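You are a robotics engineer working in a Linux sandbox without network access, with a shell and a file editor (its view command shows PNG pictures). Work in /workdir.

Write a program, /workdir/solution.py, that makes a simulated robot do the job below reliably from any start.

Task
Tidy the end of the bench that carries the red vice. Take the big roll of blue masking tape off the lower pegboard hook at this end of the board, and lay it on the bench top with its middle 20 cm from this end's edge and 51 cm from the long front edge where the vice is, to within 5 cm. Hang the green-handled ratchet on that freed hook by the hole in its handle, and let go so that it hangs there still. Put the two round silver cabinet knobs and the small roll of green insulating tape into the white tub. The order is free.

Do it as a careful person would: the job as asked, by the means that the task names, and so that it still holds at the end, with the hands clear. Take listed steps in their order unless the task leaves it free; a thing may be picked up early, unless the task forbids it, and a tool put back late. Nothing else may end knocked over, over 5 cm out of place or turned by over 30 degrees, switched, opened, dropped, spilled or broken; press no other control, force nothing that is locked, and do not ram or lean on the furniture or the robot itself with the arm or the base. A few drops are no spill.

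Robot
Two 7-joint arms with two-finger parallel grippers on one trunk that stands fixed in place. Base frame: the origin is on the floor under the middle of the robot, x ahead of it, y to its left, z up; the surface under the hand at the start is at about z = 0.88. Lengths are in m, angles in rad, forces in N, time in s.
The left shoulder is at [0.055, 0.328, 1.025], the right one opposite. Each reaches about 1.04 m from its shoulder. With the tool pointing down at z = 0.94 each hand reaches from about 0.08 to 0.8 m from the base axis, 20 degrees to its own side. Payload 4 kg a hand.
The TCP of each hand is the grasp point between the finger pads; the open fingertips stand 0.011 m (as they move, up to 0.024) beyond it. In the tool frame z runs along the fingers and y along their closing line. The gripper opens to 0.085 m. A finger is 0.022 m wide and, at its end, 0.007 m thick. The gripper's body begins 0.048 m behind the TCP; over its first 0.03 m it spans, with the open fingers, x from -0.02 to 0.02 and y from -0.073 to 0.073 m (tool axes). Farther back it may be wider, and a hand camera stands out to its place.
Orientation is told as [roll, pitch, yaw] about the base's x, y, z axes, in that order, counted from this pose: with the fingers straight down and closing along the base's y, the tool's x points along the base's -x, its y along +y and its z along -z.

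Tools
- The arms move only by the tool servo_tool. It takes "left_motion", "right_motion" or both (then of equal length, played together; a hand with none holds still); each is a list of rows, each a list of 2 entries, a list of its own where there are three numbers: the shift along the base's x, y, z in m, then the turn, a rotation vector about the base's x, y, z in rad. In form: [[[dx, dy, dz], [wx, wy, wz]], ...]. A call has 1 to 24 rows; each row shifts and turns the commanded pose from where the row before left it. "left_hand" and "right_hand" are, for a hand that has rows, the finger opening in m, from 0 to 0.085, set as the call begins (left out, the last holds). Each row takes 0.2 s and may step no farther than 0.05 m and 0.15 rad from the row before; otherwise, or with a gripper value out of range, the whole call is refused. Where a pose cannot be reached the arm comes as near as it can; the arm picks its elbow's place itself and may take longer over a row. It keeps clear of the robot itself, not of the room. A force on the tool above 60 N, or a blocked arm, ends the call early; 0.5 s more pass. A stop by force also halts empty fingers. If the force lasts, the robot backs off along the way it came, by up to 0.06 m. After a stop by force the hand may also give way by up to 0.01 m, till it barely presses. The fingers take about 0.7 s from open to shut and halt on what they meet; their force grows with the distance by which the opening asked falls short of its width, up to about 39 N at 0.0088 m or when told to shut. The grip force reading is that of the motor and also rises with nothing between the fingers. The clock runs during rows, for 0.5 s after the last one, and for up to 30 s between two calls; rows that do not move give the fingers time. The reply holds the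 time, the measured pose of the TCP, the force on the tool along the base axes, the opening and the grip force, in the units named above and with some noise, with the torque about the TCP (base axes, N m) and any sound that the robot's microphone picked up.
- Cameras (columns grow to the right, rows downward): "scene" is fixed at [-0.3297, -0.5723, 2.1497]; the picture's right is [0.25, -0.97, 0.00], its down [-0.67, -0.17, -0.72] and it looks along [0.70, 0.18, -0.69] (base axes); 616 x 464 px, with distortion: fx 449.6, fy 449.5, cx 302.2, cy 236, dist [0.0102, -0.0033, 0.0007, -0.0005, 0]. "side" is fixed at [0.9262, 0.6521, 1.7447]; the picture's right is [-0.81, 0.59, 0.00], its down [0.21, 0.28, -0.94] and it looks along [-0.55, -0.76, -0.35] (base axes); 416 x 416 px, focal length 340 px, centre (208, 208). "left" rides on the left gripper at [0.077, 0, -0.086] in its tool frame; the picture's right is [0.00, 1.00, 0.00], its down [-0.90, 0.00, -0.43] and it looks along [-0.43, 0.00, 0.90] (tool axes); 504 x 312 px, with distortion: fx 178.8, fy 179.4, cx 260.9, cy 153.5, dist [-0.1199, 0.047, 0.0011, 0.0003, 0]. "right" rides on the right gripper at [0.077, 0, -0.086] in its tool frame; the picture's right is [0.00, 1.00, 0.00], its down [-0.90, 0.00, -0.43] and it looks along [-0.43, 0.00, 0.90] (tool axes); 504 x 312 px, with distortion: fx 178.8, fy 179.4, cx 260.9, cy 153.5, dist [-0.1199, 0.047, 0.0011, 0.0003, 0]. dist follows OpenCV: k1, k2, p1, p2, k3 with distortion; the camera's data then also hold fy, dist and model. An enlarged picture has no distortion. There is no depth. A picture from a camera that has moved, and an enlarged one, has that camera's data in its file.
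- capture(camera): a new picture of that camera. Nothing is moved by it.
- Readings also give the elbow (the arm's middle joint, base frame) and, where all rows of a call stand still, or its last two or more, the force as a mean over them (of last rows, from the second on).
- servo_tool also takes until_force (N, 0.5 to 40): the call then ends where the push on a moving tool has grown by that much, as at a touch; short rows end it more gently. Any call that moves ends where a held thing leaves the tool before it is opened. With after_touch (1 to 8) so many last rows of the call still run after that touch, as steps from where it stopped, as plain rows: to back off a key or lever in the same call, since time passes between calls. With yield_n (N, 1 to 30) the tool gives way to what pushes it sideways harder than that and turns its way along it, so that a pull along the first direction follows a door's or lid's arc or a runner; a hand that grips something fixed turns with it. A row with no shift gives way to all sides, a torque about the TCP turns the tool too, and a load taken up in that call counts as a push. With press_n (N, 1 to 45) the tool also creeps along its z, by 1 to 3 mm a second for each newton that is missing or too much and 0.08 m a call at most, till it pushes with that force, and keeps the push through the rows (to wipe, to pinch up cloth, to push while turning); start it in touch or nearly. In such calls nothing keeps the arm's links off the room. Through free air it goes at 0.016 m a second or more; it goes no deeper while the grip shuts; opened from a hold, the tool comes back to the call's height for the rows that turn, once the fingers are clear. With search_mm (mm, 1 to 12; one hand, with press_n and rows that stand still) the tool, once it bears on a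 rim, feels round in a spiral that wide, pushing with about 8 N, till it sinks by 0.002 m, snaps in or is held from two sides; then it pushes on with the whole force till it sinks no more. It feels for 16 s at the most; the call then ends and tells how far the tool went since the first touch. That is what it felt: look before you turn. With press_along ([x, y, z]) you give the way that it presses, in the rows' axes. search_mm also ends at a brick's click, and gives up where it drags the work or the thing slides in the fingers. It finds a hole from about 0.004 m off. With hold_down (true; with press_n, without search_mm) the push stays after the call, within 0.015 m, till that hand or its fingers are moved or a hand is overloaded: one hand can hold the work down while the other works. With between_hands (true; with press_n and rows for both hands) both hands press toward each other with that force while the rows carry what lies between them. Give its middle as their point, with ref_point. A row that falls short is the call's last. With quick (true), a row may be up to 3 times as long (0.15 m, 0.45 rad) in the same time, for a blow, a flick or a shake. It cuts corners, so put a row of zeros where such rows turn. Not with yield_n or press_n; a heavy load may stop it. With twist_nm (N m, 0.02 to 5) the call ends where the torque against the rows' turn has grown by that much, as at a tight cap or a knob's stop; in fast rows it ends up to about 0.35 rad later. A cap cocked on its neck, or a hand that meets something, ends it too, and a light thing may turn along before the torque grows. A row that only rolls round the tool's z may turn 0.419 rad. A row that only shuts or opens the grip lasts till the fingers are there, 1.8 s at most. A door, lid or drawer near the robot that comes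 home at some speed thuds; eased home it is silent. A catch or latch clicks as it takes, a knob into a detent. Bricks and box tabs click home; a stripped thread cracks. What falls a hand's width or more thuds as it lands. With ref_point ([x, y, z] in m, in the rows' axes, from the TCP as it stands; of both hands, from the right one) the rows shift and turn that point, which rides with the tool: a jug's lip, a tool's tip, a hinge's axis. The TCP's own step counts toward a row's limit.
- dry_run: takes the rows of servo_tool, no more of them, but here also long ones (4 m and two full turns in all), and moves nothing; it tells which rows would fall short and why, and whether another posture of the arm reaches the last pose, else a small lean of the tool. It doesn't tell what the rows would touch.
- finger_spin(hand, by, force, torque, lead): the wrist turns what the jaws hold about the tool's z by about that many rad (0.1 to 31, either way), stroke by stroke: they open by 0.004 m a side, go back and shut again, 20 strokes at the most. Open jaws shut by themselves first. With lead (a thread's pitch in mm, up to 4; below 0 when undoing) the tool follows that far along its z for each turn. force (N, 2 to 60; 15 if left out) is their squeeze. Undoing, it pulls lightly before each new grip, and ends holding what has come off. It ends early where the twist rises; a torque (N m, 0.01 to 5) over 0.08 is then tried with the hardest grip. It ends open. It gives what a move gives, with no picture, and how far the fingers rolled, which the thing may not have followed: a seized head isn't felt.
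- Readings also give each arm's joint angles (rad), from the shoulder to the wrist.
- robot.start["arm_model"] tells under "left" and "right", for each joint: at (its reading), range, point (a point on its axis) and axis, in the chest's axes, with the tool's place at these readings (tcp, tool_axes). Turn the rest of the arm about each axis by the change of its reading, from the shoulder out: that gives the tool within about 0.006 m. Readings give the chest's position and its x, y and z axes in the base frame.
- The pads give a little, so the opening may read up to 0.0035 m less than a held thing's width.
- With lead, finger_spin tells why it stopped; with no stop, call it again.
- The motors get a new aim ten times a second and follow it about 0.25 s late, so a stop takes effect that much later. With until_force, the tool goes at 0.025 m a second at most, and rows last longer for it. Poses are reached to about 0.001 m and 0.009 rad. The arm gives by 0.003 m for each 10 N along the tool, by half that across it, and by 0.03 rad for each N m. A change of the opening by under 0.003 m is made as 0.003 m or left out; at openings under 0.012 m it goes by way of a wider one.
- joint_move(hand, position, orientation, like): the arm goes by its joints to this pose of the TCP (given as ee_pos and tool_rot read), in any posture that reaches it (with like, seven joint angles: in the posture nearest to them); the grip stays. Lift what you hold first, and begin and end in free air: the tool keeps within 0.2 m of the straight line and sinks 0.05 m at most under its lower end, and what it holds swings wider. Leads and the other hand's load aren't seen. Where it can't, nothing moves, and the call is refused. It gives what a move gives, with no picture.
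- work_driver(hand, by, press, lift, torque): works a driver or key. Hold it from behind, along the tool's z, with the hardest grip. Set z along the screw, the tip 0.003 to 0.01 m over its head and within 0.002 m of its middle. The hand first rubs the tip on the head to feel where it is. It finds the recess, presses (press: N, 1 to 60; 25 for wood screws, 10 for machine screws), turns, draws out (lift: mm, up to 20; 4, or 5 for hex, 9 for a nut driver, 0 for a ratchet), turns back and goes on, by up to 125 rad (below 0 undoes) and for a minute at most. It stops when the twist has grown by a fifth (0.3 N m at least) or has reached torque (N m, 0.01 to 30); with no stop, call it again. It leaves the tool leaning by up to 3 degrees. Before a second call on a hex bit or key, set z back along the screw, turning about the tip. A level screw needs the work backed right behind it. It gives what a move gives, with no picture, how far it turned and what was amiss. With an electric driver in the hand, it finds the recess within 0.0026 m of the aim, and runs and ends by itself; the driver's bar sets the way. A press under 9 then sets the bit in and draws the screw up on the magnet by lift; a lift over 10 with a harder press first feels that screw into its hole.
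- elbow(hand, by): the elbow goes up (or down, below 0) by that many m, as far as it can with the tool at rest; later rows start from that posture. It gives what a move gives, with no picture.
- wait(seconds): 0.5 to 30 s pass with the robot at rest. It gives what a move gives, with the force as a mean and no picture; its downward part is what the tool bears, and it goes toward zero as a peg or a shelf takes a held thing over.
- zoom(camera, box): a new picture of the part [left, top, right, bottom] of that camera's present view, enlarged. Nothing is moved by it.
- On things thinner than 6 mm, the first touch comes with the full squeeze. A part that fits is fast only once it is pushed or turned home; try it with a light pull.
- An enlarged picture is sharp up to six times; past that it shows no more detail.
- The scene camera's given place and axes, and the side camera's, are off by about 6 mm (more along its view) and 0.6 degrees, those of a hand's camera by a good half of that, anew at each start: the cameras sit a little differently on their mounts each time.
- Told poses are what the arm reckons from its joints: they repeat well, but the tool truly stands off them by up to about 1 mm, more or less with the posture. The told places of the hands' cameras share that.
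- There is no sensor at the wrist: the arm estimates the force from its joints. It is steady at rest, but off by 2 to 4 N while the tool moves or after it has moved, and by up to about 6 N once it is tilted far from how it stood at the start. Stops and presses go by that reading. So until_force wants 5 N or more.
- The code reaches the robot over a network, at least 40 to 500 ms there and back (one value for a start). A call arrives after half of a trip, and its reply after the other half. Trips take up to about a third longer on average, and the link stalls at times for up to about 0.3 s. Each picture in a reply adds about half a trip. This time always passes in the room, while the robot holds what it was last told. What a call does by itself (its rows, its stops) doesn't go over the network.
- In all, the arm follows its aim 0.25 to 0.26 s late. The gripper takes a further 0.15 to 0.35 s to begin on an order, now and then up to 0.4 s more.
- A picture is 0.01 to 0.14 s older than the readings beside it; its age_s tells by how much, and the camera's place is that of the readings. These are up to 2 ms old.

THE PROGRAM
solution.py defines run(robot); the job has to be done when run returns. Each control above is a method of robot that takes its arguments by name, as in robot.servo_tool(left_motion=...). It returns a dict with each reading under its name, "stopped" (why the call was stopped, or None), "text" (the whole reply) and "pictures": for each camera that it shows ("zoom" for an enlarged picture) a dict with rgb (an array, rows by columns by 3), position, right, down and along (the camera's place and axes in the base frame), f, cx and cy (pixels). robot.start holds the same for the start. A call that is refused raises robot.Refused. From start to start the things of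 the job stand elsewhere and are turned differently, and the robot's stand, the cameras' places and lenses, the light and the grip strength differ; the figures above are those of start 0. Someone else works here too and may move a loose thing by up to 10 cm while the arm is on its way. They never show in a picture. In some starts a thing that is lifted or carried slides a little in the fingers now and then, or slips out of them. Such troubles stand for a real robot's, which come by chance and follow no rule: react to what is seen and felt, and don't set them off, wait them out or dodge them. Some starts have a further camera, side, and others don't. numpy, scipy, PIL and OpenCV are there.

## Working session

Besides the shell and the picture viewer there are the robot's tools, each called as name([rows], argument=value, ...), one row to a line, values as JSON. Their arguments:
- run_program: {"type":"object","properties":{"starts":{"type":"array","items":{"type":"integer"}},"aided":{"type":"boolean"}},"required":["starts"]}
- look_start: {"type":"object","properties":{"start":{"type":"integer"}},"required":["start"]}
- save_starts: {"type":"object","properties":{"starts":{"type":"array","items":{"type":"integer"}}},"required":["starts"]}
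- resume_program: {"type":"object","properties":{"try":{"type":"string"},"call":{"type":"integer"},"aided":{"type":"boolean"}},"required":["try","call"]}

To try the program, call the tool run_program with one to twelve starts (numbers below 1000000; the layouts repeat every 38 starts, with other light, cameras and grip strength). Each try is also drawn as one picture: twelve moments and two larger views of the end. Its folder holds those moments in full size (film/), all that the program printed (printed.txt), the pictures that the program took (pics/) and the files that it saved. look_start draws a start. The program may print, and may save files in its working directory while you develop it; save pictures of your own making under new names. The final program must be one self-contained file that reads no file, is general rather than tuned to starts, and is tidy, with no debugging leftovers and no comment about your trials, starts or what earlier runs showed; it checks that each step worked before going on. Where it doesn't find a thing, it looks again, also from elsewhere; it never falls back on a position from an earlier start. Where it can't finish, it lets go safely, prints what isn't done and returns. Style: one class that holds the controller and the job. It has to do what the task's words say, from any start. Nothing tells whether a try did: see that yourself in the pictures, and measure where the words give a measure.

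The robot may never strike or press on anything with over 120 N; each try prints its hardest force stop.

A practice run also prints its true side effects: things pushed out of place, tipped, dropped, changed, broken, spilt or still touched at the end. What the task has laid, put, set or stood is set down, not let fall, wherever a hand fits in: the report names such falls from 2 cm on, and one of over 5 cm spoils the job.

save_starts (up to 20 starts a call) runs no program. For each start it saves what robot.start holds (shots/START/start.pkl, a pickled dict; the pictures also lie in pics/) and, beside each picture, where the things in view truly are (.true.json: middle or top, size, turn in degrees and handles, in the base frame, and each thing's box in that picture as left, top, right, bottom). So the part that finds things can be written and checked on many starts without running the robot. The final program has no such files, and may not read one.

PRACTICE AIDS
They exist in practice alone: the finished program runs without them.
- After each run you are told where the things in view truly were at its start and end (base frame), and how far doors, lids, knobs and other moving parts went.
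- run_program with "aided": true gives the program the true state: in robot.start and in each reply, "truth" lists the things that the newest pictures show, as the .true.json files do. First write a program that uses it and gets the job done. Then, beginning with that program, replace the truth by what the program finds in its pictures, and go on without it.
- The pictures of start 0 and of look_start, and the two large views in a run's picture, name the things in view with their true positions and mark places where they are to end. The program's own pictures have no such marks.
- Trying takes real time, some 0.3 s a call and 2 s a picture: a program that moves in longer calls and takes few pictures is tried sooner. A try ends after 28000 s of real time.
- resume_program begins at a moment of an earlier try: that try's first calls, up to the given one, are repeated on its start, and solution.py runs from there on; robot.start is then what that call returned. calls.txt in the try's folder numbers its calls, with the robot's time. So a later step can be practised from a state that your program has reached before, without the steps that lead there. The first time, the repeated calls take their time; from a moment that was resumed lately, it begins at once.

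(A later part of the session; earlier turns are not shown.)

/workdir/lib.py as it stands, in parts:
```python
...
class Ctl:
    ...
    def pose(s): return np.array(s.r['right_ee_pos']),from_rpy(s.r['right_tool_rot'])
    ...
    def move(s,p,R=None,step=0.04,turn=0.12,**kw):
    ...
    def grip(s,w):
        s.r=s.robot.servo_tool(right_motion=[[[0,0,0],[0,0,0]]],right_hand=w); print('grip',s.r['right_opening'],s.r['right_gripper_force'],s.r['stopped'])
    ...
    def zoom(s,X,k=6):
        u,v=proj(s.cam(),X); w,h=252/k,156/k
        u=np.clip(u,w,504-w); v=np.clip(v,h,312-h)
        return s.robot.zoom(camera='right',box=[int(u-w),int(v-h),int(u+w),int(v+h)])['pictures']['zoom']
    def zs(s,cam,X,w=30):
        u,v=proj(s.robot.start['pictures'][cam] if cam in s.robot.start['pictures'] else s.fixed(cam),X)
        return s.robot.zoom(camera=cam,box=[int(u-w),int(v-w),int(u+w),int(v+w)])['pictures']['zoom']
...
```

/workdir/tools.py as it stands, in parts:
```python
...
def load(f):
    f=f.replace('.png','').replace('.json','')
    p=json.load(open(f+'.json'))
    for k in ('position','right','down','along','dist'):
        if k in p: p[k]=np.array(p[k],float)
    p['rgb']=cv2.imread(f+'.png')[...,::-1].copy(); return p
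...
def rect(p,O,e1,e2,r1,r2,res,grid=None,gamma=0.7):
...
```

View /workdir/view/a.png

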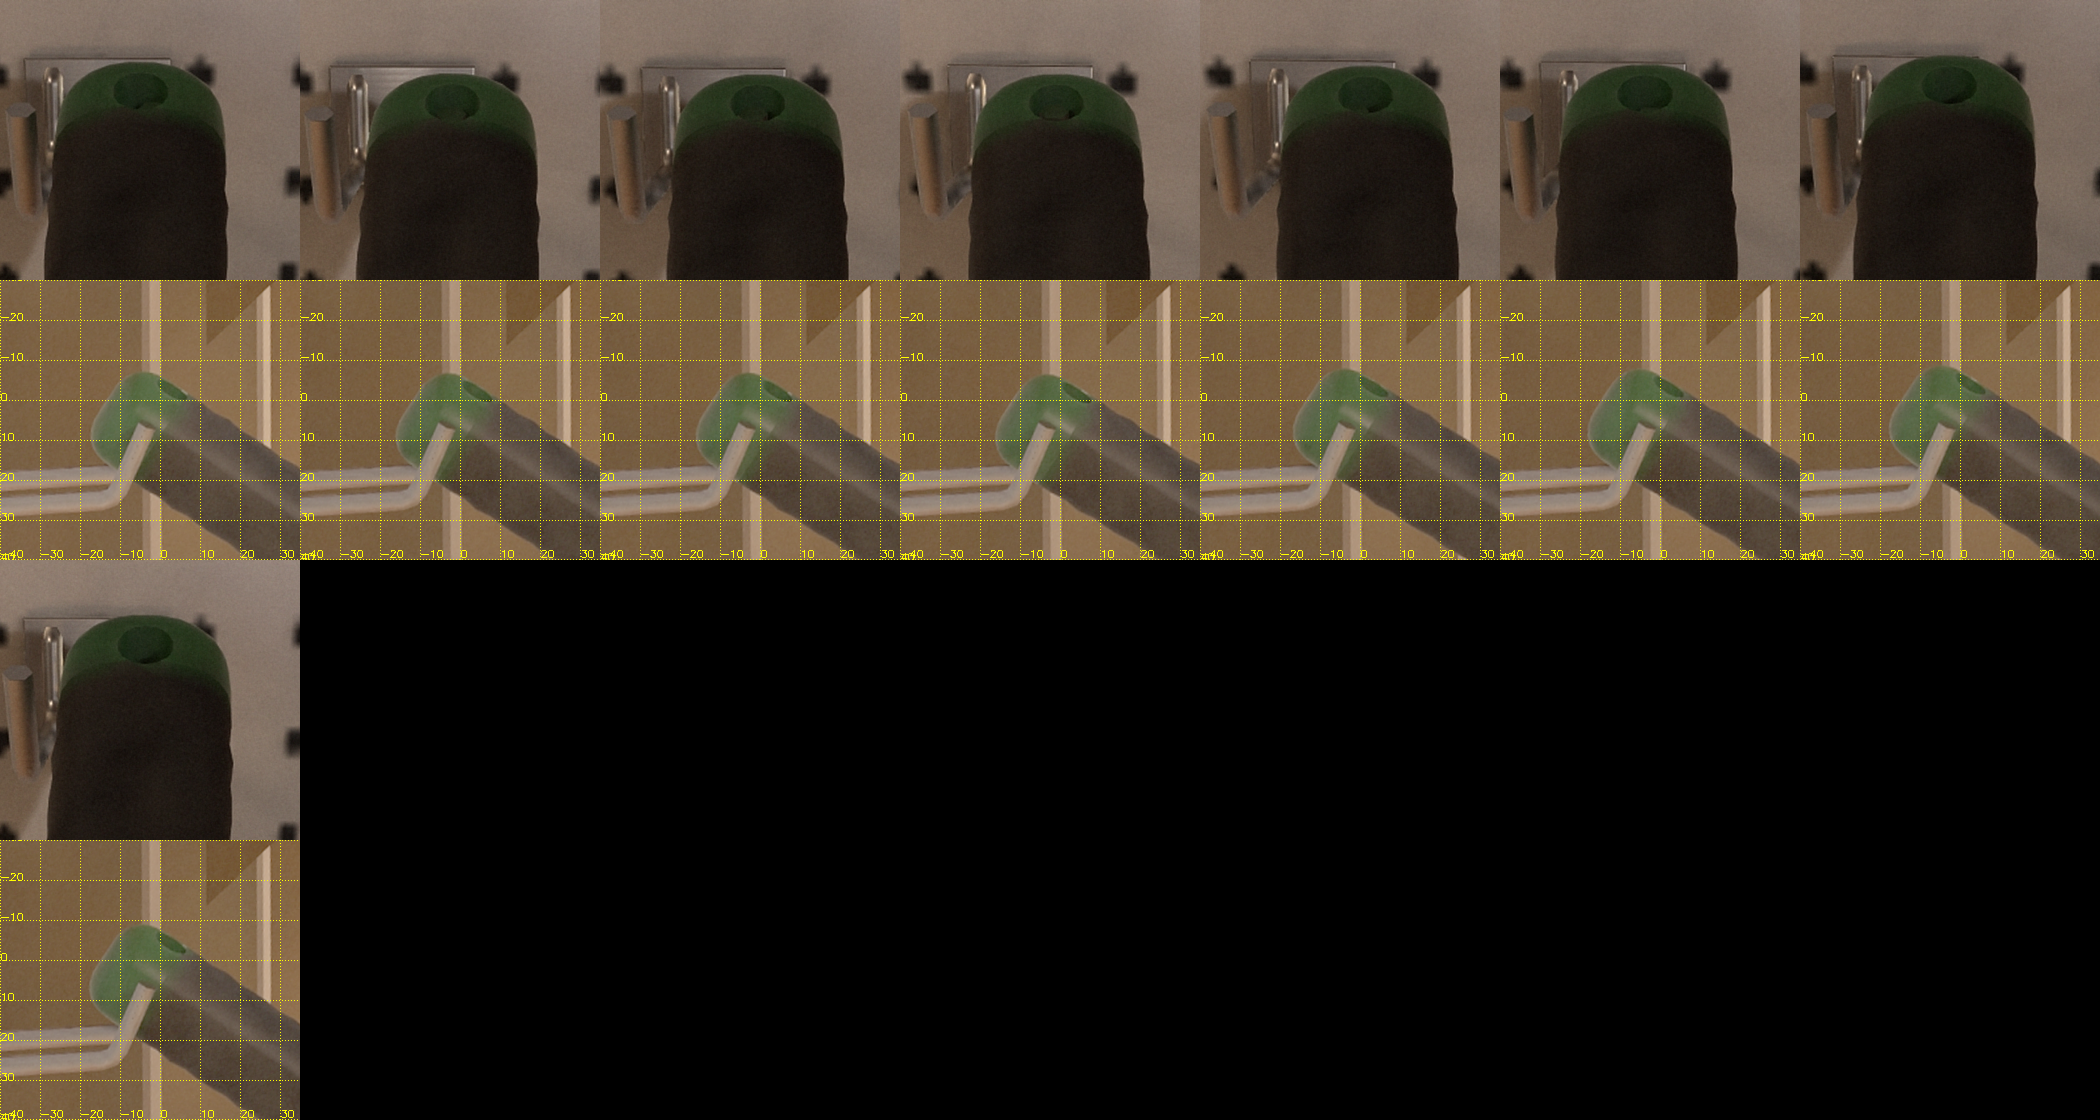

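```bash
cd /workdir; cat > t7.py <<'EOF'
from lib import *; from tools import *
F=[f for f in sorted(glob.glob('runs/013_start1/pics/*zoom.png'))[-8:]]
sc=[load(f) for f in F[1::2]]
L=[rect(sc[i],[0.3914,-0.726,1.6498],[0,1,0],[0,0,-1],(-0.03,0.03),(-0.01,0.05),0.0001,0.005,0.5) for i in (1,2,3)]
cv2.imwrite('view/b.png',np.hstack(L))
EOF
python3 t7.py
cat > e.py <<'EOF'
def run(robot):
    np.set_printoptions(precision=4,suppress=True,linewidth=170)
    c=Ctl(robot); c.quiet=True
    p,R=c.pose(); C=np.array([0.3914,-0.728,1.642])
    c.zoom(C); c.zs('scene',C,25)
    c.grip(0.035); c.zoom(C); c.zs('scene',C,25)
    c.move(p-0.06*R[:,2]+0.01*R[:,0],R,step=0.01); c.zoom(C); c.zs('scene',C,25)
    robot.wait(seconds=10); c.zoom(C); c.zs('scene',C,25)
    c.zs('scene',C+[0,0.04,-0.05],60); c.zoom(C+[0,0.04,-0.05],1.5)
EOF
cat lib.py e.py > solution.py
```

```text
(no output)
```

resume_program(try="runs/013_start1", call=73)

```text
start 1: the program ran to its end; ended at 95 s after 15 calls; force stops 0; side effects: none; picture: runs/015_start1/film.png
truly, at the start (base frame, m): masking tape middle [0.402, -0.794, 1.591], turned -11.0 degrees; ratchet middle [0.396, -0.448, 0.896], turned 44.0 degrees; bottom right pegboard hook top [0.402, -0.761, 1.629], turned 180.0 degrees; insulating tape middle [0.438, -0.289, 0.889], turned -11.0 degrees; weighing tub inside top [0.643, -0.212, 0.883], turned -114.0 degrees; cabinet knob middle [0.345, -0.33, 0.892], turned -28.0 degrees; cabinet knob middle [0.451, -0.172, 0.892], turned -45.0 degrees; vice jaw middle [0.34, -0.097, 0.958], slid to 0.0 (shut 0.0, open 0.064); weighing tub middle [0.643, -0.212, 0.905], turned -114.0 degrees; vice screw handle middle [0.316, -0.007, 0.93], turned to 0.0 degrees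 (shut 0.0, open 3840.0); bench grinder wheels middle [0.77, -0.43, 1.005], turned to 0.0 degrees (shut 0.0, open 180.0)
truly, at the end (base frame, m): masking tape middle [0.4, -0.619, 0.892], turned -72.0 degrees; ratchet middle [0.392, -0.668, 1.573], turned 90.0 degrees; bottom right pegboard hook top [0.402, -0.761, 1.629], turned 180.0 degrees; insulating tape middle [0.438, -0.289, 0.889], turned -11.0 degrees; weighing tub inside top [0.643, -0.212, 0.883], turned -114.0 degrees; cabinet knob middle [0.345, -0.33, 0.892], turned -28.0 degrees; cabinet knob middle [0.451, -0.172, 0.892], turned -45.0 degrees; cross screwdriver middle [0.402, -0.799, 1.788], turned -124.0 degrees; vice screw handle middle [0.316, -0.007, 0.93], turned to 0.0 degrees (shut 0.0, open 3840.0); rubber mallet middle [0.733, -0.8, 1.73], turned 89.0 degrees
truly, parts that move: vice jaw slides from 0 (shut) to 64 (open) mm: 0 at the start, 0 to 0 on the way, 0 at the end; vice screw handle turns from 0 (shut) to 3840 (open) degrees: 0 at the start, 0 to 0 on the way, 0 at the end; bench grinder wheels turns from 0 (shut) to 180 (open) degrees: 0 at the start, 0 to 0 on the way, 0 at the end
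grip 0.0347 0.1 None
```

```bash
cd /workdir; python3 - <<'EOF'
from lib import *; from tools import *
run=sorted(glob.glob('runs/*'))[-1]
F=sorted(glob.glob(run+'/pics/*zoom.png'))[-10:]
L=[rect(load(F[i]),[0.3914,-0.726,1.6498],[0,1,0],[0,0,-1],(-0.03,0.03),(-0.01,0.05),0.0001,0.005,0.5) for i in (3,7)]
cv2.imwrite('view/a.png',np.vstack([cv2.imread('view/b.png'),mos(L+[cv2.resize(cv2.imread(F[8]),(600,450))],3)]))
EOF
```

```text
(no output)
```

View /workdir/view/a.png

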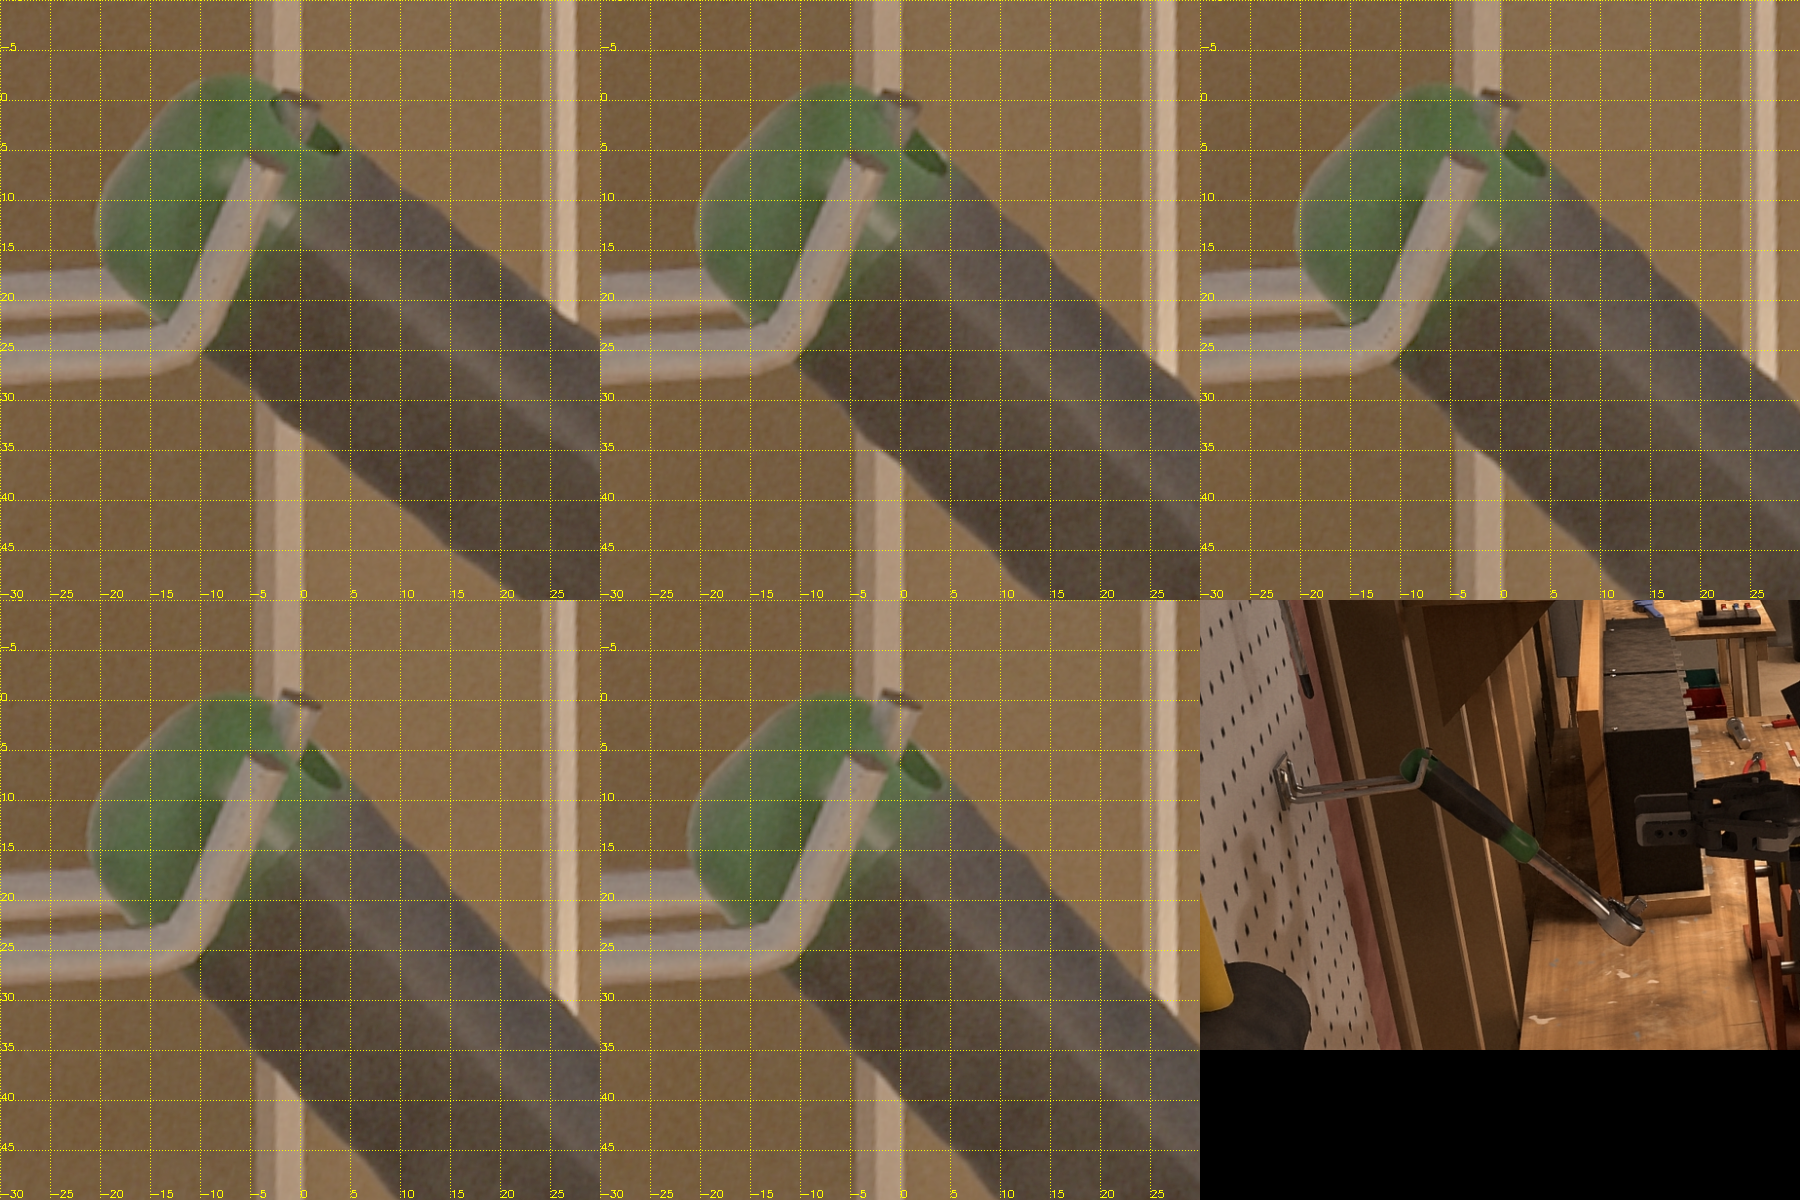

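```bash
cd /workdir && ls && cat lib.py && cat tools.py && cat show.py && ls runs
```

```text
e.py
lib.py
pics
runs
shots
show.py
solution.py
start0
t1.py
t2.py
t3.py
t4.py
t5.py
t6.py
t7.py
tools.py
view
import numpy as np, cv2, pickle
from scipy.spatial.transform import Rotation as Rot
from scipy.optimize import least_squares
R0=np.diag([-1.,1,-1])
def unit(v): v=np.asarray(v,float); return v/np.linalg.norm(v)
def rv(v): return cv2.Rodrigues(np.asarray(v,float))[0]
def logR(R): return Rot.from_matrix(R).as_rotvec()
def from_rpy(a): return Rot.from_euler('xyz',a).as_matrix()@R0
def to_rpy(R): return Rot.from_matrix(R@R0).as_euler('xyz')
def frame(z,x):
    z=unit(z); x=unit(np.asarray(x,float)-z*np.dot(x,z)); return np.column_stack([x,np.cross(z,x),z])
class Arm:
    def __init__(s,start,side='right'):
        m=start['arm_model'][side]; c=np.array(start['chest position'])
        s.at=np.array(m['at']); s.lim=np.array(m['range']); s.pt=np.array(m['point'])+c
        s.ax=np.array([unit(a) for a in m['axis']]); s.tcp=np.array(m['tcp'])+c; s.R=np.array(m['tool_axes']).T
        u,_,vt=np.linalg.svd(s.R); s.R=u@vt
    def fk(s,q):
        R=np.eye(3); t=np.zeros(3); P=np.zeros((7,3)); A=np.zeros((7,3))
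        for i in range(7):
            P[i]=R@s.pt[i]+t; A[i]=R@s.ax[i]
            r=rv(s.ax[i]*(q[i]-s.at[i])); t=t+R@(s.pt[i]-r@s.pt[i]); R=R@r
        return R@s.tcp+t,R@s.R,P,A
    def ik(s,p,R,q0,n=100,margin=0.05):
        q=np.array(q0,float)
        for _ in range(n):
            t,r,P,A=s.fk(q)
            e=np.r_[p-t,0.3*logR(R@r.T)]
            if np.linalg.norm(e)<2e-4: return q
            J=np.vstack([np.cross(A,t-P).T,0.3*A.T])
            for _ in range(3):
                dq=J.T@np.linalg.solve(J@J.T+1e-4*np.eye(6),e)
                bad=((q<=s.lim[:,0]+margin+1e-6)&(dq<0))|((q>=s.lim[:,1]-margin-1e-6)&(dq>0))
                if not bad.any(): break
                J[:,bad]=0
            dq*=min(1,0.3/max(abs(dq).max(),1e-9))
            q=np.clip(q+dq,s.lim[:,0]+margin,s.lim[:,1]-margin)
        return None
def proj(p,X):
    d=np.asarray(X,float)-p['position']; z=d@p['along']
    x,y=d@p['right']/z,d@p['down']/z
    if 'dist' in p:
        k1,k2,p1,p2,k3=p['dist']; r=x*x+y*y; g=1+k1*r+k2*r*r
        x,y=x*g+2*p1*x*y+p2*(r+2*x*x),y*g+p1*(r+2*y*y)+2*p2*x*y
    return np.stack([p['cx']+p['f']*x,p['cy']+p.get('fy',p['f'])*y],-1)
def ray(p,uv):
    uv=np.asarray(uv,float)
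    return (uv[...,0,None]-p['cx'])/p['f']*p['right']+(uv[...,1,None]-p['cy'])/p['f']*p['down']+p['along']
def onz(p,uv,z):
    d=ray(p,uv); return p['position']+d*((z-p['position'][2])/d[...,2])[...,None]
class Ctl:
    def __init__(s,robot):
        s.robot=robot; s.r=robot.start; s.lens=None
        pic=robot.start['pictures'].get('right')
        if pic is None: pic=robot.capture(camera='right')['pictures']['right']
        s.lens=pic; p,R=s.pose(); s.cmd=(p,R); s.quiet=False
        s.cpos=R.T@(pic['position']-p); s.cax=R.T@np.column_stack([pic['right'],pic['down'],pic['along']])
    def pose(s): return np.array(s.r['right_ee_pos']),from_rpy(s.r['right_tool_rot'])
    def q(s): return np.array(s.r['right_joint angles'])
    def move(s,p,R=None,step=0.04,turn=0.12,**kw):
        p0,Rn=s.cmd; R=Rn if R is None else R; s.cmd=(np.array(p,float),R)
        d=np.asarray(p)-p0; w=logR(R@Rn.T)
        n=int(max(1,np.ceil(np.linalg.norm(d)/step),np.ceil(np.linalg.norm(w)/turn)))
        rows=[[list(d/n),list(w/n)]]*n
        while rows:
            s.r=s.robot.servo_tool(right_motion=rows[:24],**kw); rows=rows[24:]
            if s.r['stopped']: print('STOP',s.r['stopped']); s.cmd=s.pose(); break
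        s.say(p,R)
    def say(s,p,R):
        if s.quiet: return
        a,b=s.pose(); print('at',a,'err',np.round((a-p)*1000,1),np.round(logR(b@R.T),3),'q',s.q(),'F',s.r['right_contact_force'],s.r['right_torque'],'open',s.r['right_opening'],s.r['right_gripper_force'],'t',s.r['clock'])
    def jm(s,p,R,like=None):
        kw={} if like is None else {'like':[float(x) for x in like]}
        s.r=s.robot.joint_move(hand='right',position=[float(x) for x in p],orientation=[float(x) for x in to_rpy(R)],**kw); s.cmd=(np.array(p,float),R); s.say(p,R)
    def grip(s,w):
        s.r=s.robot.servo_tool(right_motion=[[[0,0,0],[0,0,0]]],right_hand=w); print('grip',s.r['right_opening'],s.r['right_gripper_force'],s.r['stopped'])
    def cam(s):
        p,R=s.pose(); A=R@s.cax
        return dict(s.lens,position=p+R@s.cpos,right=A[:,0],down=A[:,1],along=A[:,2])
    def zoom(s,X,k=6):
        u,v=proj(s.cam(),X); w,h=252/k,156/k
        u=np.clip(u,w,504-w); v=np.clip(v,h,312-h)
        return s.robot.zoom(camera='right',box=[int(u-w),int(v-h),int(u+w),int(v+h)])['pictures']['zoom']
    def zs(s,cam,X,w=30):
        u,v=proj(s.robot.start['pictures'][cam] if cam in s.robot.start['pictures'] else s.fixed(cam),X)
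        return s.robot.zoom(camera=cam,box=[int(u-w),int(v-w),int(u+w),int(v+w)])['pictures']['zoom']
    def fixed(s,cam):
        s.robot.start['pictures'][cam]=s.robot.capture(camera=cam)['pictures'][cam]; return s.robot.start['pictures'][cam]
def campose(eye,target,up):
    """tool pose whose camera at eye looks at target, with picture-up toward up"""
    a=unit(np.asarray(target,float)-eye); d=-unit(np.asarray(up,float)-a*np.dot(up,a)); r=np.cross(d,a)
    C=np.column_stack([[0,1,0],unit([-0.902,0,-0.432]),unit([-0.432,0,0.902])])
    R=np.column_stack([r,d,a])@C.T
    return np.asarray(eye)-R@[0.077,0,-0.086],R
import numpy as np, cv2, glob, sys
def mos(L,n,size=None):
    if size: L=[cv2.resize(x,size,interpolation=cv2.INTER_AREA) for x in L]
    h=max(x.shape[0] for x in L); w=max(x.shape[1] for x in L)
    L=[np.pad(x,((0,h-x.shape[0]),(0,w-x.shape[1]),(0,0))) for x in L]
    while len(L)%n: L.append(np.zeros_like(L[0]))
    return np.vstack([np.hstack(L[i:i+n]) for i in range(0,len(L),n)])
def lab(f):
    im=cv2.imread(f); cv2.putText(im,f.split('/')[-1][:-4],(3,14),0,0.45,(0,255,255),1); return im
if __name__=='__main__':
    out,n=sys.argv[1],int(sys.argv[2])
    cv2.imwrite(out,mos([lab(f) for f in sys.argv[3:]],n))
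import json
def load(f):
    f=f.replace('.png','').replace('.json','')
    p=json.load(open(f+'.json'))
    for k in ('position','right','down','along','dist'):
        if k in p: p[k]=np.array(p[k],float)
    p['rgb']=cv2.imread(f+'.png')[...,::-1].copy(); return p
def tri(obs):
    from lib import ray,unit,proj
    A=np.zeros((3,3)); b=np.zeros(3)
    for p,uv in obs:
        d=unit(ray(p,uv)); M=np.eye(3)-np.outer(d,d); A+=M; b+=M@p['position']
    X=np.linalg.solve(A,b); return X,[np.round(proj(p,X)-uv,1) for p,uv in obs]
def rect(p,O,e1,e2,r1,r2,res,grid=None,gamma=0.7):
    from lib import proj
    a=np.arange(r1[0],r1[1],res); b=np.arange(r2[0],r2[1],res)
    X=np.asarray(O)+a[None,:,None]*np.asarray(e1)+b[:,None,None]*np.asarray(e2)
    uv=proj(p,X).astype('float32'); im=cv2.remap(p['rgb'][...,::-1].copy(),uv[...,0],uv[...,1],cv2.INTER_LINEAR)
    im=(255*(im/255.)**gamma).astype('uint8')
    if grid:
        for v in np.arange(np.ceil(r2[0]/grid)*grid,r2[1],grid):
            y=int(round((v-r2[0])/res)); im[min(y,len(b)-1),::3]=(0,255,255); cv2.putText(im,'%d'%round(v*1000),(0,y),0,0.35,(0,255,255))
        for v in np.arange(np.ceil(r1[0]/grid)*grid,r1[1],grid):
            x=int(round((v-r1[0])/res)); im[::3,min(x,len(a)-1)]=(0,255,255); cv2.putText(im,'%d'%round(v*1000),(x,len(b)-3),0,0.35,(0,255,255))
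    return im
from lib import *; from tools import *
run=sorted(glob.glob('runs/*'))[-1]; n=int(sys.argv[1])
F=sorted(glob.glob(run+'/pics/*zoom.png'))[-2*n:]
L=[load(f) for f in F]
hand=[x['rgb'][:280,100:400,::-1] for x in L if x['rgb'].shape[1]==504]
sc=[rect(x,[0.3914,-0.726,1.6498],[0,1,0],[0,0,-1],(-0.04,0.035),(-0.03,0.04),0.00025,0.01,0.5)[:280,:300] for x in L if x['rgb'].shape[1]==616]
cv2.imwrite('view/a.png',mos([np.vstack(z) for z in zip(hand,sc)],7))
003_start1
004_start1
005_start1
006_start1
007_start1
008_start1
009_start1
010_start1
011_start1
012_start1
013_start1
014_start1
015_start1
```

```bash
cd /workdir && cat e.py; ls shots/1 shots/1/pics; cat shots/1/pics/000_scene.true.json | head -150
```

```text
def run(robot):
    np.set_printoptions(precision=4,suppress=True,linewidth=170)
    c=Ctl(robot); c.quiet=True
    p,R=c.pose(); C=np.array([0.3914,-0.728,1.642])
    c.zoom(C); c.zs('scene',C,25)
    c.grip(0.035); c.zoom(C); c.zs('scene',C,25)
    c.move(p-0.06*R[:,2]+0.01*R[:,0],R,step=0.01); c.zoom(C); c.zs('scene',C,25)
    robot.wait(seconds=10); c.zoom(C); c.zs('scene',C,25)
    c.zs('scene',C+[0,0.04,-0.05],60); c.zoom(C+[0,0.04,-0.05],1.5)
shots/1:
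pics
start.pkl

shots/1/pics:
000_left.json
000_left.png
000_left.true.json
000_right.json
000_right.png
000_right.true.json
000_scene.json
000_scene.png
000_scene.true.json
000_side.json
000_side.png
000_side.true.json
{"time_s": 0.0, "things": [{"name": "masking tape", "centre": [0.402, -0.794, 1.591], "size": [0.112, 0.112, 0.025], "yaw": -11.0, "tilt": 93, "foot_top_z": [1.522, 1.66], "box": [122, 158, 147, 204]}, {"name": "ratchet", "centre": [0.396, -0.448, 0.896], "size": [0.199, 0.034, 0.032], "yaw": 44.0, "tilt": 0, "foot_top_z": [0.88, 0.912], "handles": [[0.358, -0.485, 0.892]], "box": [256, 343, 287, 362]}, {"name": "bottom right pegboard hook", "top": [0.402, -0.761, 1.629], "size": [0.006, 0.042], "yaw": 180.0}, {"name": "insulating tape", "centre": [0.438, -0.289, 0.889], "size": [0.062, 0.062, 0.019], "yaw": -11.0, "tilt": 0, "foot_top_z": [0.88, 0.899], "box": [315, 350, 333, 367]}, {"name": "weighing tub inside", "top": [0.643, -0.212, 0.883], "size": [0.118, 0.098], "yaw": -114.0}, {"name": "cabinet knob", "centre": [0.345, -0.33, 0.892], "size": [0.032, 0.031, 0.025], "yaw": -28.0, "tilt": 0, "foot_top_z": [0.88, 0.905], "box": [303, 338, 311, 347]}, {"name": "cabinet knob", "centre": [0.451, -0.172, 0.892], "size": [0.032, 0.031, 0.025], "yaw": -45.0, "tilt": 0, "foot_top_z": [0.88, 0.905], "box": [352, 351, 360, 361]}, {"name": "vice jaw", "centre": [0.34, -0.097, 0.958], "moves": "slides", "axis": [0.0, -1.0, 0.0], "now": 0.0, "shut_open": [0.0, 0.064], "box": [358, 296, 388, 333]}, {"name": "weighing tub", "centre": [0.643, -0.212, 0.905], "size": [0.13, 0.11, 0.05], "yaw": -114.0, "tilt": 0, "foot_top_z": [0.88, 0.93], "box": [342, 377, 389, 424]}, {"name": "vice screw handle", "centre": [0.316, -0.007, 0.93], "handles": [[0.27, 0.02, 0.93]], "moves":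 "turns", "axis": [0.0, -1.0, 0.0], "pivot": [0.34, -0.03, 0.93], "now": 0.0, "shut_open": [0.0, 3840.0], "box": [384, 306, 394, 334]}, {"name": "bench grinder wheels", "centre": [0.77, -0.43, 1.005], "moves": "turns", "axis": [-1.0, 0.0, 0.0], "pivot": [0.77, -0.43, 1.005], "now": 0.0, "shut_open": [0.0, 180.0], "box": [292, 368, 352, 473]}]}
```

View /workdir/start0/pics/000_scene.png

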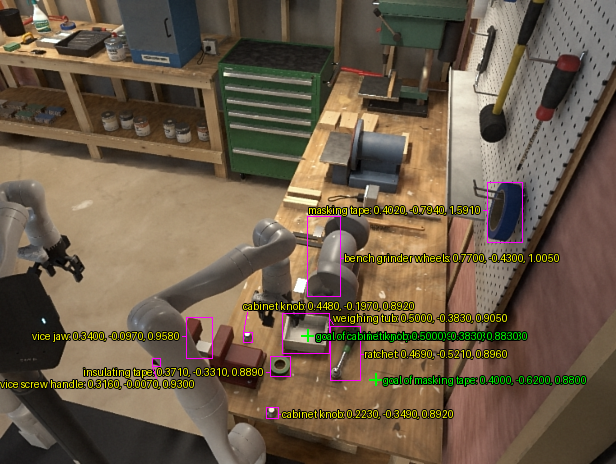

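```bash
cd /workdir && ls runs/015_start1 runs/015_start1/pics runs/015_start1/film; cat runs/013_start1/calls.txt | tail -50; cat runs/013_start1/printed.txt | tail -40
```

```text
runs/015_start1:
calls.txt
film
film.png
pics
printed.txt
solution.py

runs/015_start1/film:
00_70s.png
01_70s.png
02_75s.png
03_75s.png
04_75s.png
05_78s.png
06_78s.png
07_94s.png
08_94s.png
09_94s.png
10_95s.png
11_95s.png

runs/015_start1/pics:
093_right.json
093_right.png
094_zoom.json
094_zoom.png
095_scene.json
095_scene.png
096_zoom.json
096_zoom.png
098_zoom.json
098_zoom.png
099_zoom.json
099_zoom.png
101_zoom.json
101_zoom.png
102_zoom.json
102_zoom.png
105_zoom.json
105_zoom.png
106_zoom.json
106_zoom.png
107_zoom.json
107_zoom.png
108_zoom.json
108_zoom.png
35 50.0 s zoom
36 51.9 s servo_tool
37 52.1 s zoom
38 54.4 s servo_tool
39 56.7 s servo_tool
40 56.8 s capture
41 57.1 s zoom
42 57.3 s capture
43 57.6 s zoom
44 57.8 s zoom
45 58.1 s zoom
46 58.3 s zoom
47 58.6 s capture
48 59.5 s servo_tool
49 61.0 s servo_tool
50 61.1 s zoom
51 61.4 s capture
52 61.6 s zoom
53 63.2 s servo_tool
54 64.3 s wait
55 64.5 s zoom
56 64.7 s zoom
57 65.9 s servo_tool
58 67.1 s wait
59 67.2 s zoom
60 67.5 s zoom
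61 68.6 s servo_tool
62 69.8 s wait
63 70.0 s zoom
64 70.2 s zoom
65 71.3 s servo_tool
66 72.5 s wait
67 72.7 s zoom
68 72.9 s zoom
69 74.0 s servo_tool
70 75.2 s wait
71 75.3 s zoom
72 75.6 s zoom
73 77.3 s servo_tool
74 78.5 s wait
75 78.7 s zoom
76 78.9 s zoom
77 81.5 s servo_tool
78 82.6 s wait
79 82.8 s zoom
80 83.0 s zoom
81 85.6 s servo_tool
82 86.7 s wait
83 86.9 s zoom
84 87.1 s zoom
at err [0.5 0.6 0.3] [-0.001  0.    -0.001] F [1.0, 0.1, -4.7] [-0.49, -0.09, -0.32] open 0.0164 34.8 t 59.5
at err [-0.2  0.7  0.2] [-0.001 -0.    -0.002] F [0.1, 0.8, -4.9] [-0.57, -0.08, -0.17] open 0.0164 34.7 t 61.0
s -0.008 e 58
at err [-0.1 -0.   0.6] [-0.001 -0.001 -0.001] F [1.1, 0.7, -4.3] [-0.44, -0.11, -0.37] open 0.0164 34.6 t 63.2
[1.2, 0.7, -4.4]
s -0.002 e 58
at err [-0.1  0.4  1.1] [0. 0. 0.] F [1.2, 1.7, -4.0] [-0.4, -0.01, -0.39] open 0.0164 34.5 t 65.9
[0.9, 1.7, -4.3]
s 0.004 e 58
at err [-0.3  1.   0.9] [ 0.    -0.     0.002] F [1.2, 0.7, -4.7] [-0.43, 0.06, -0.25] open 0.0164 35.2 t 68.6
[1.5, 0.3, -5.3]
s 0.008 e 58
at err [0.2 0.8 0.9] [ 0.    -0.    -0.001] F [0.5, -0.2, -6.1] [-0.68, 0.03, -0.23] open 0.0164 34.8 t 71.3
[-0.3, 0.2, -5.8]
s 0.012 e 58
at err [-0.5  0.8  0.8] [0. 0. 0.] F [1.8, 1.1, -4.2] [-0.41, -0.11, -0.29] open 0.0164 35.1 t 74.0
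[0.9, 0.9, -4.8]
s 0.015 e 53.28667704824124
at err [-0.4  0.6  0.3] [0.    0.004 0.   ] F [0.6, 1.0, -3.5] [-0.29, -0.04, -0.2] open 0.0164 35.1 t 77.3
[0.5, 0.9, -3.2]
s 0.018 e 42.4740358825046
at err [-0.4  8.7  7. ] [-0.008 -0.006  0.011] F [1.5, 13.5, 2.6] [-0.71, -0.14, -0.11] open 0.0164 34.8 t 81.5
[1.4, 13.3, 2.6]
s 0.021 e 31.09831897861187
at err [-2.3 26.6 20.3] [ 0.081 -0.011  0.032] F [2.3, 37.2, 32.2] [2.92, 0.1, -0.47] open 0.0164 34.7 t 85.6
[0.8, 37.5, 30.4]
```

```bash
cd /workdir && python3 tools.py view/a.png 3 runs/015_start1/pics/105_zoom.png runs/015_start1/pics/106_zoom.png runs/015_start1/pics/107_zoom.png; cat runs/013_start1/solution.py | sed -n '/^def run/,$p'; cat runs/010_start1/solution.py | sed -n '/^def run/,$p'
```

```text
def run(robot):
    np.set_printoptions(precision=4,suppress=True,linewidth=170)
    c=Ctl(robot)
    b=np.radians(55); Rt=frame([0,-np.sin(b),-np.cos(b)],[0,0,1])
    Re=lambda e: rv([-np.radians(90-e),0,0])@Rt
    Rk=Re(58); n=np.array([0,0.53,0.848])
    h=Rk.T@(np.array([0.3906,-0.6662,1.6635])-0.011*n-[0.3911,-0.5698,1.6002])
    tip=np.array([0.3914,-0.724,1.6513]); u=np.array([0,0.41,0.912]); v=np.array([0,0.9976,0.07]); bend=tip-0.02*u
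    wire=lambda s: tip-s*u if s<0.02 else bend-(s-0.02)*v
    def pose(s,L=0.018):
        B,T=wire(s+L/2),wire(s-L/2); C=0.5*(B+T)*0.5+0.5*wire(s); d=T-B
        e=min(58,np.degrees(np.arctan2(d[2],d[1]))); R=Re(e); return C-R@h,R,C,e
    p,R,C,e=pose(-0.02); c.move(p+[0,0.03,0.005],R); c.move(p,R,step=0.01); c.zoom(C); c.zs('scene',C,25)
    for s in (-0.008,-0.002,0.004,0.008,0.012,0.015,0.018,0.021,0.024,0.027,0.03,0.036):
        p,R,C,e=pose(s); print('s',s,'e',e)
        c.move(p,R,step=0.003,turn=0.05); print(robot.wait(seconds=0.5)['right_contact_force']); c.zoom(C); c.zs('scene',C,25)
        if np.linalg.norm(c.r['right_contact_force'])>25 or c.r['stopped']: break
def run(robot):
    np.set_printoptions(precision=4,suppress=True,linewidth=170)
    print(robot.start.keys())
    c=Ctl(robot)
    Rd=frame([0,0,-1],[0,-1,0])
    a=np.array([np.cos(np.radians(44)),np.sin(np.radians(44)),0]); mid=np.array([0.396,-0.448,0.892]); hole=mid-a*0.0875
    Rg=frame([0,0,-1],-a); G=hole+a*0.115
    c.move([G[0],G[1],1.0],Rg,right_hand=0.04)
    c.move([G[0],G[1],0.9075],Rg,step=0.02); c.grip(0.0); c.zoom(hole,2)
    c.move([G[0],G[1],0.95],Rg,step=0.02); c.zoom(hole+[0,0,0.043],2)
    c.move([0.50,-0.44,0.95],Rd)
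    c.move([0.50,-0.44,0.915],Rd); c.zoom([0.5,-0.555,0.9],2)
    c.move([0.50,-0.44,0.9],Rd,until_force=6); c.grip(0.04)
    c.move([0.50,-0.44,1.0],Rd); c.zoom([0.5,-0.47,0.89],1.3); c.zoom([0.5,-0.555,0.9])
    b=np.radians(55); Rt=frame([0,-np.sin(b),-np.cos(b)],[0,0,1])
    G=np.array([0.5,-0.555+0.113,0.9055])
    c.move(G+[0,0,0.06],Rt); c.zoom([0.5,-0.52,0.89],2)
    c.move(G,Rt,until_force=8); c.zoom([0.5,-0.52,0.89],2)
    c.grip(0.0); c.zoom([0.5,-0.555,0.9])
    c.move(G+[0,0,0.1],Rt,step=0.02); c.zoom([0.5,-0.555,1.0]); 
    c.move([0.42,-0.5,1.3],rv([-0.4,0,0])@Rt)
    Rk=rv([-np.radians(32),0,0])@Rt
    c.move([0.391,-0.57,1.60],Rk); c.zs('side',c.pose()[0],45); c.zs('scene',c.pose()[0],60)
    p,R=c.pose(); H=p+R@Rt.T@[0,-0.113,-0.003]
    c.zoom(H); c.zoom([0.4,-0.7245,1.65]); c.zoom(H,2)
```

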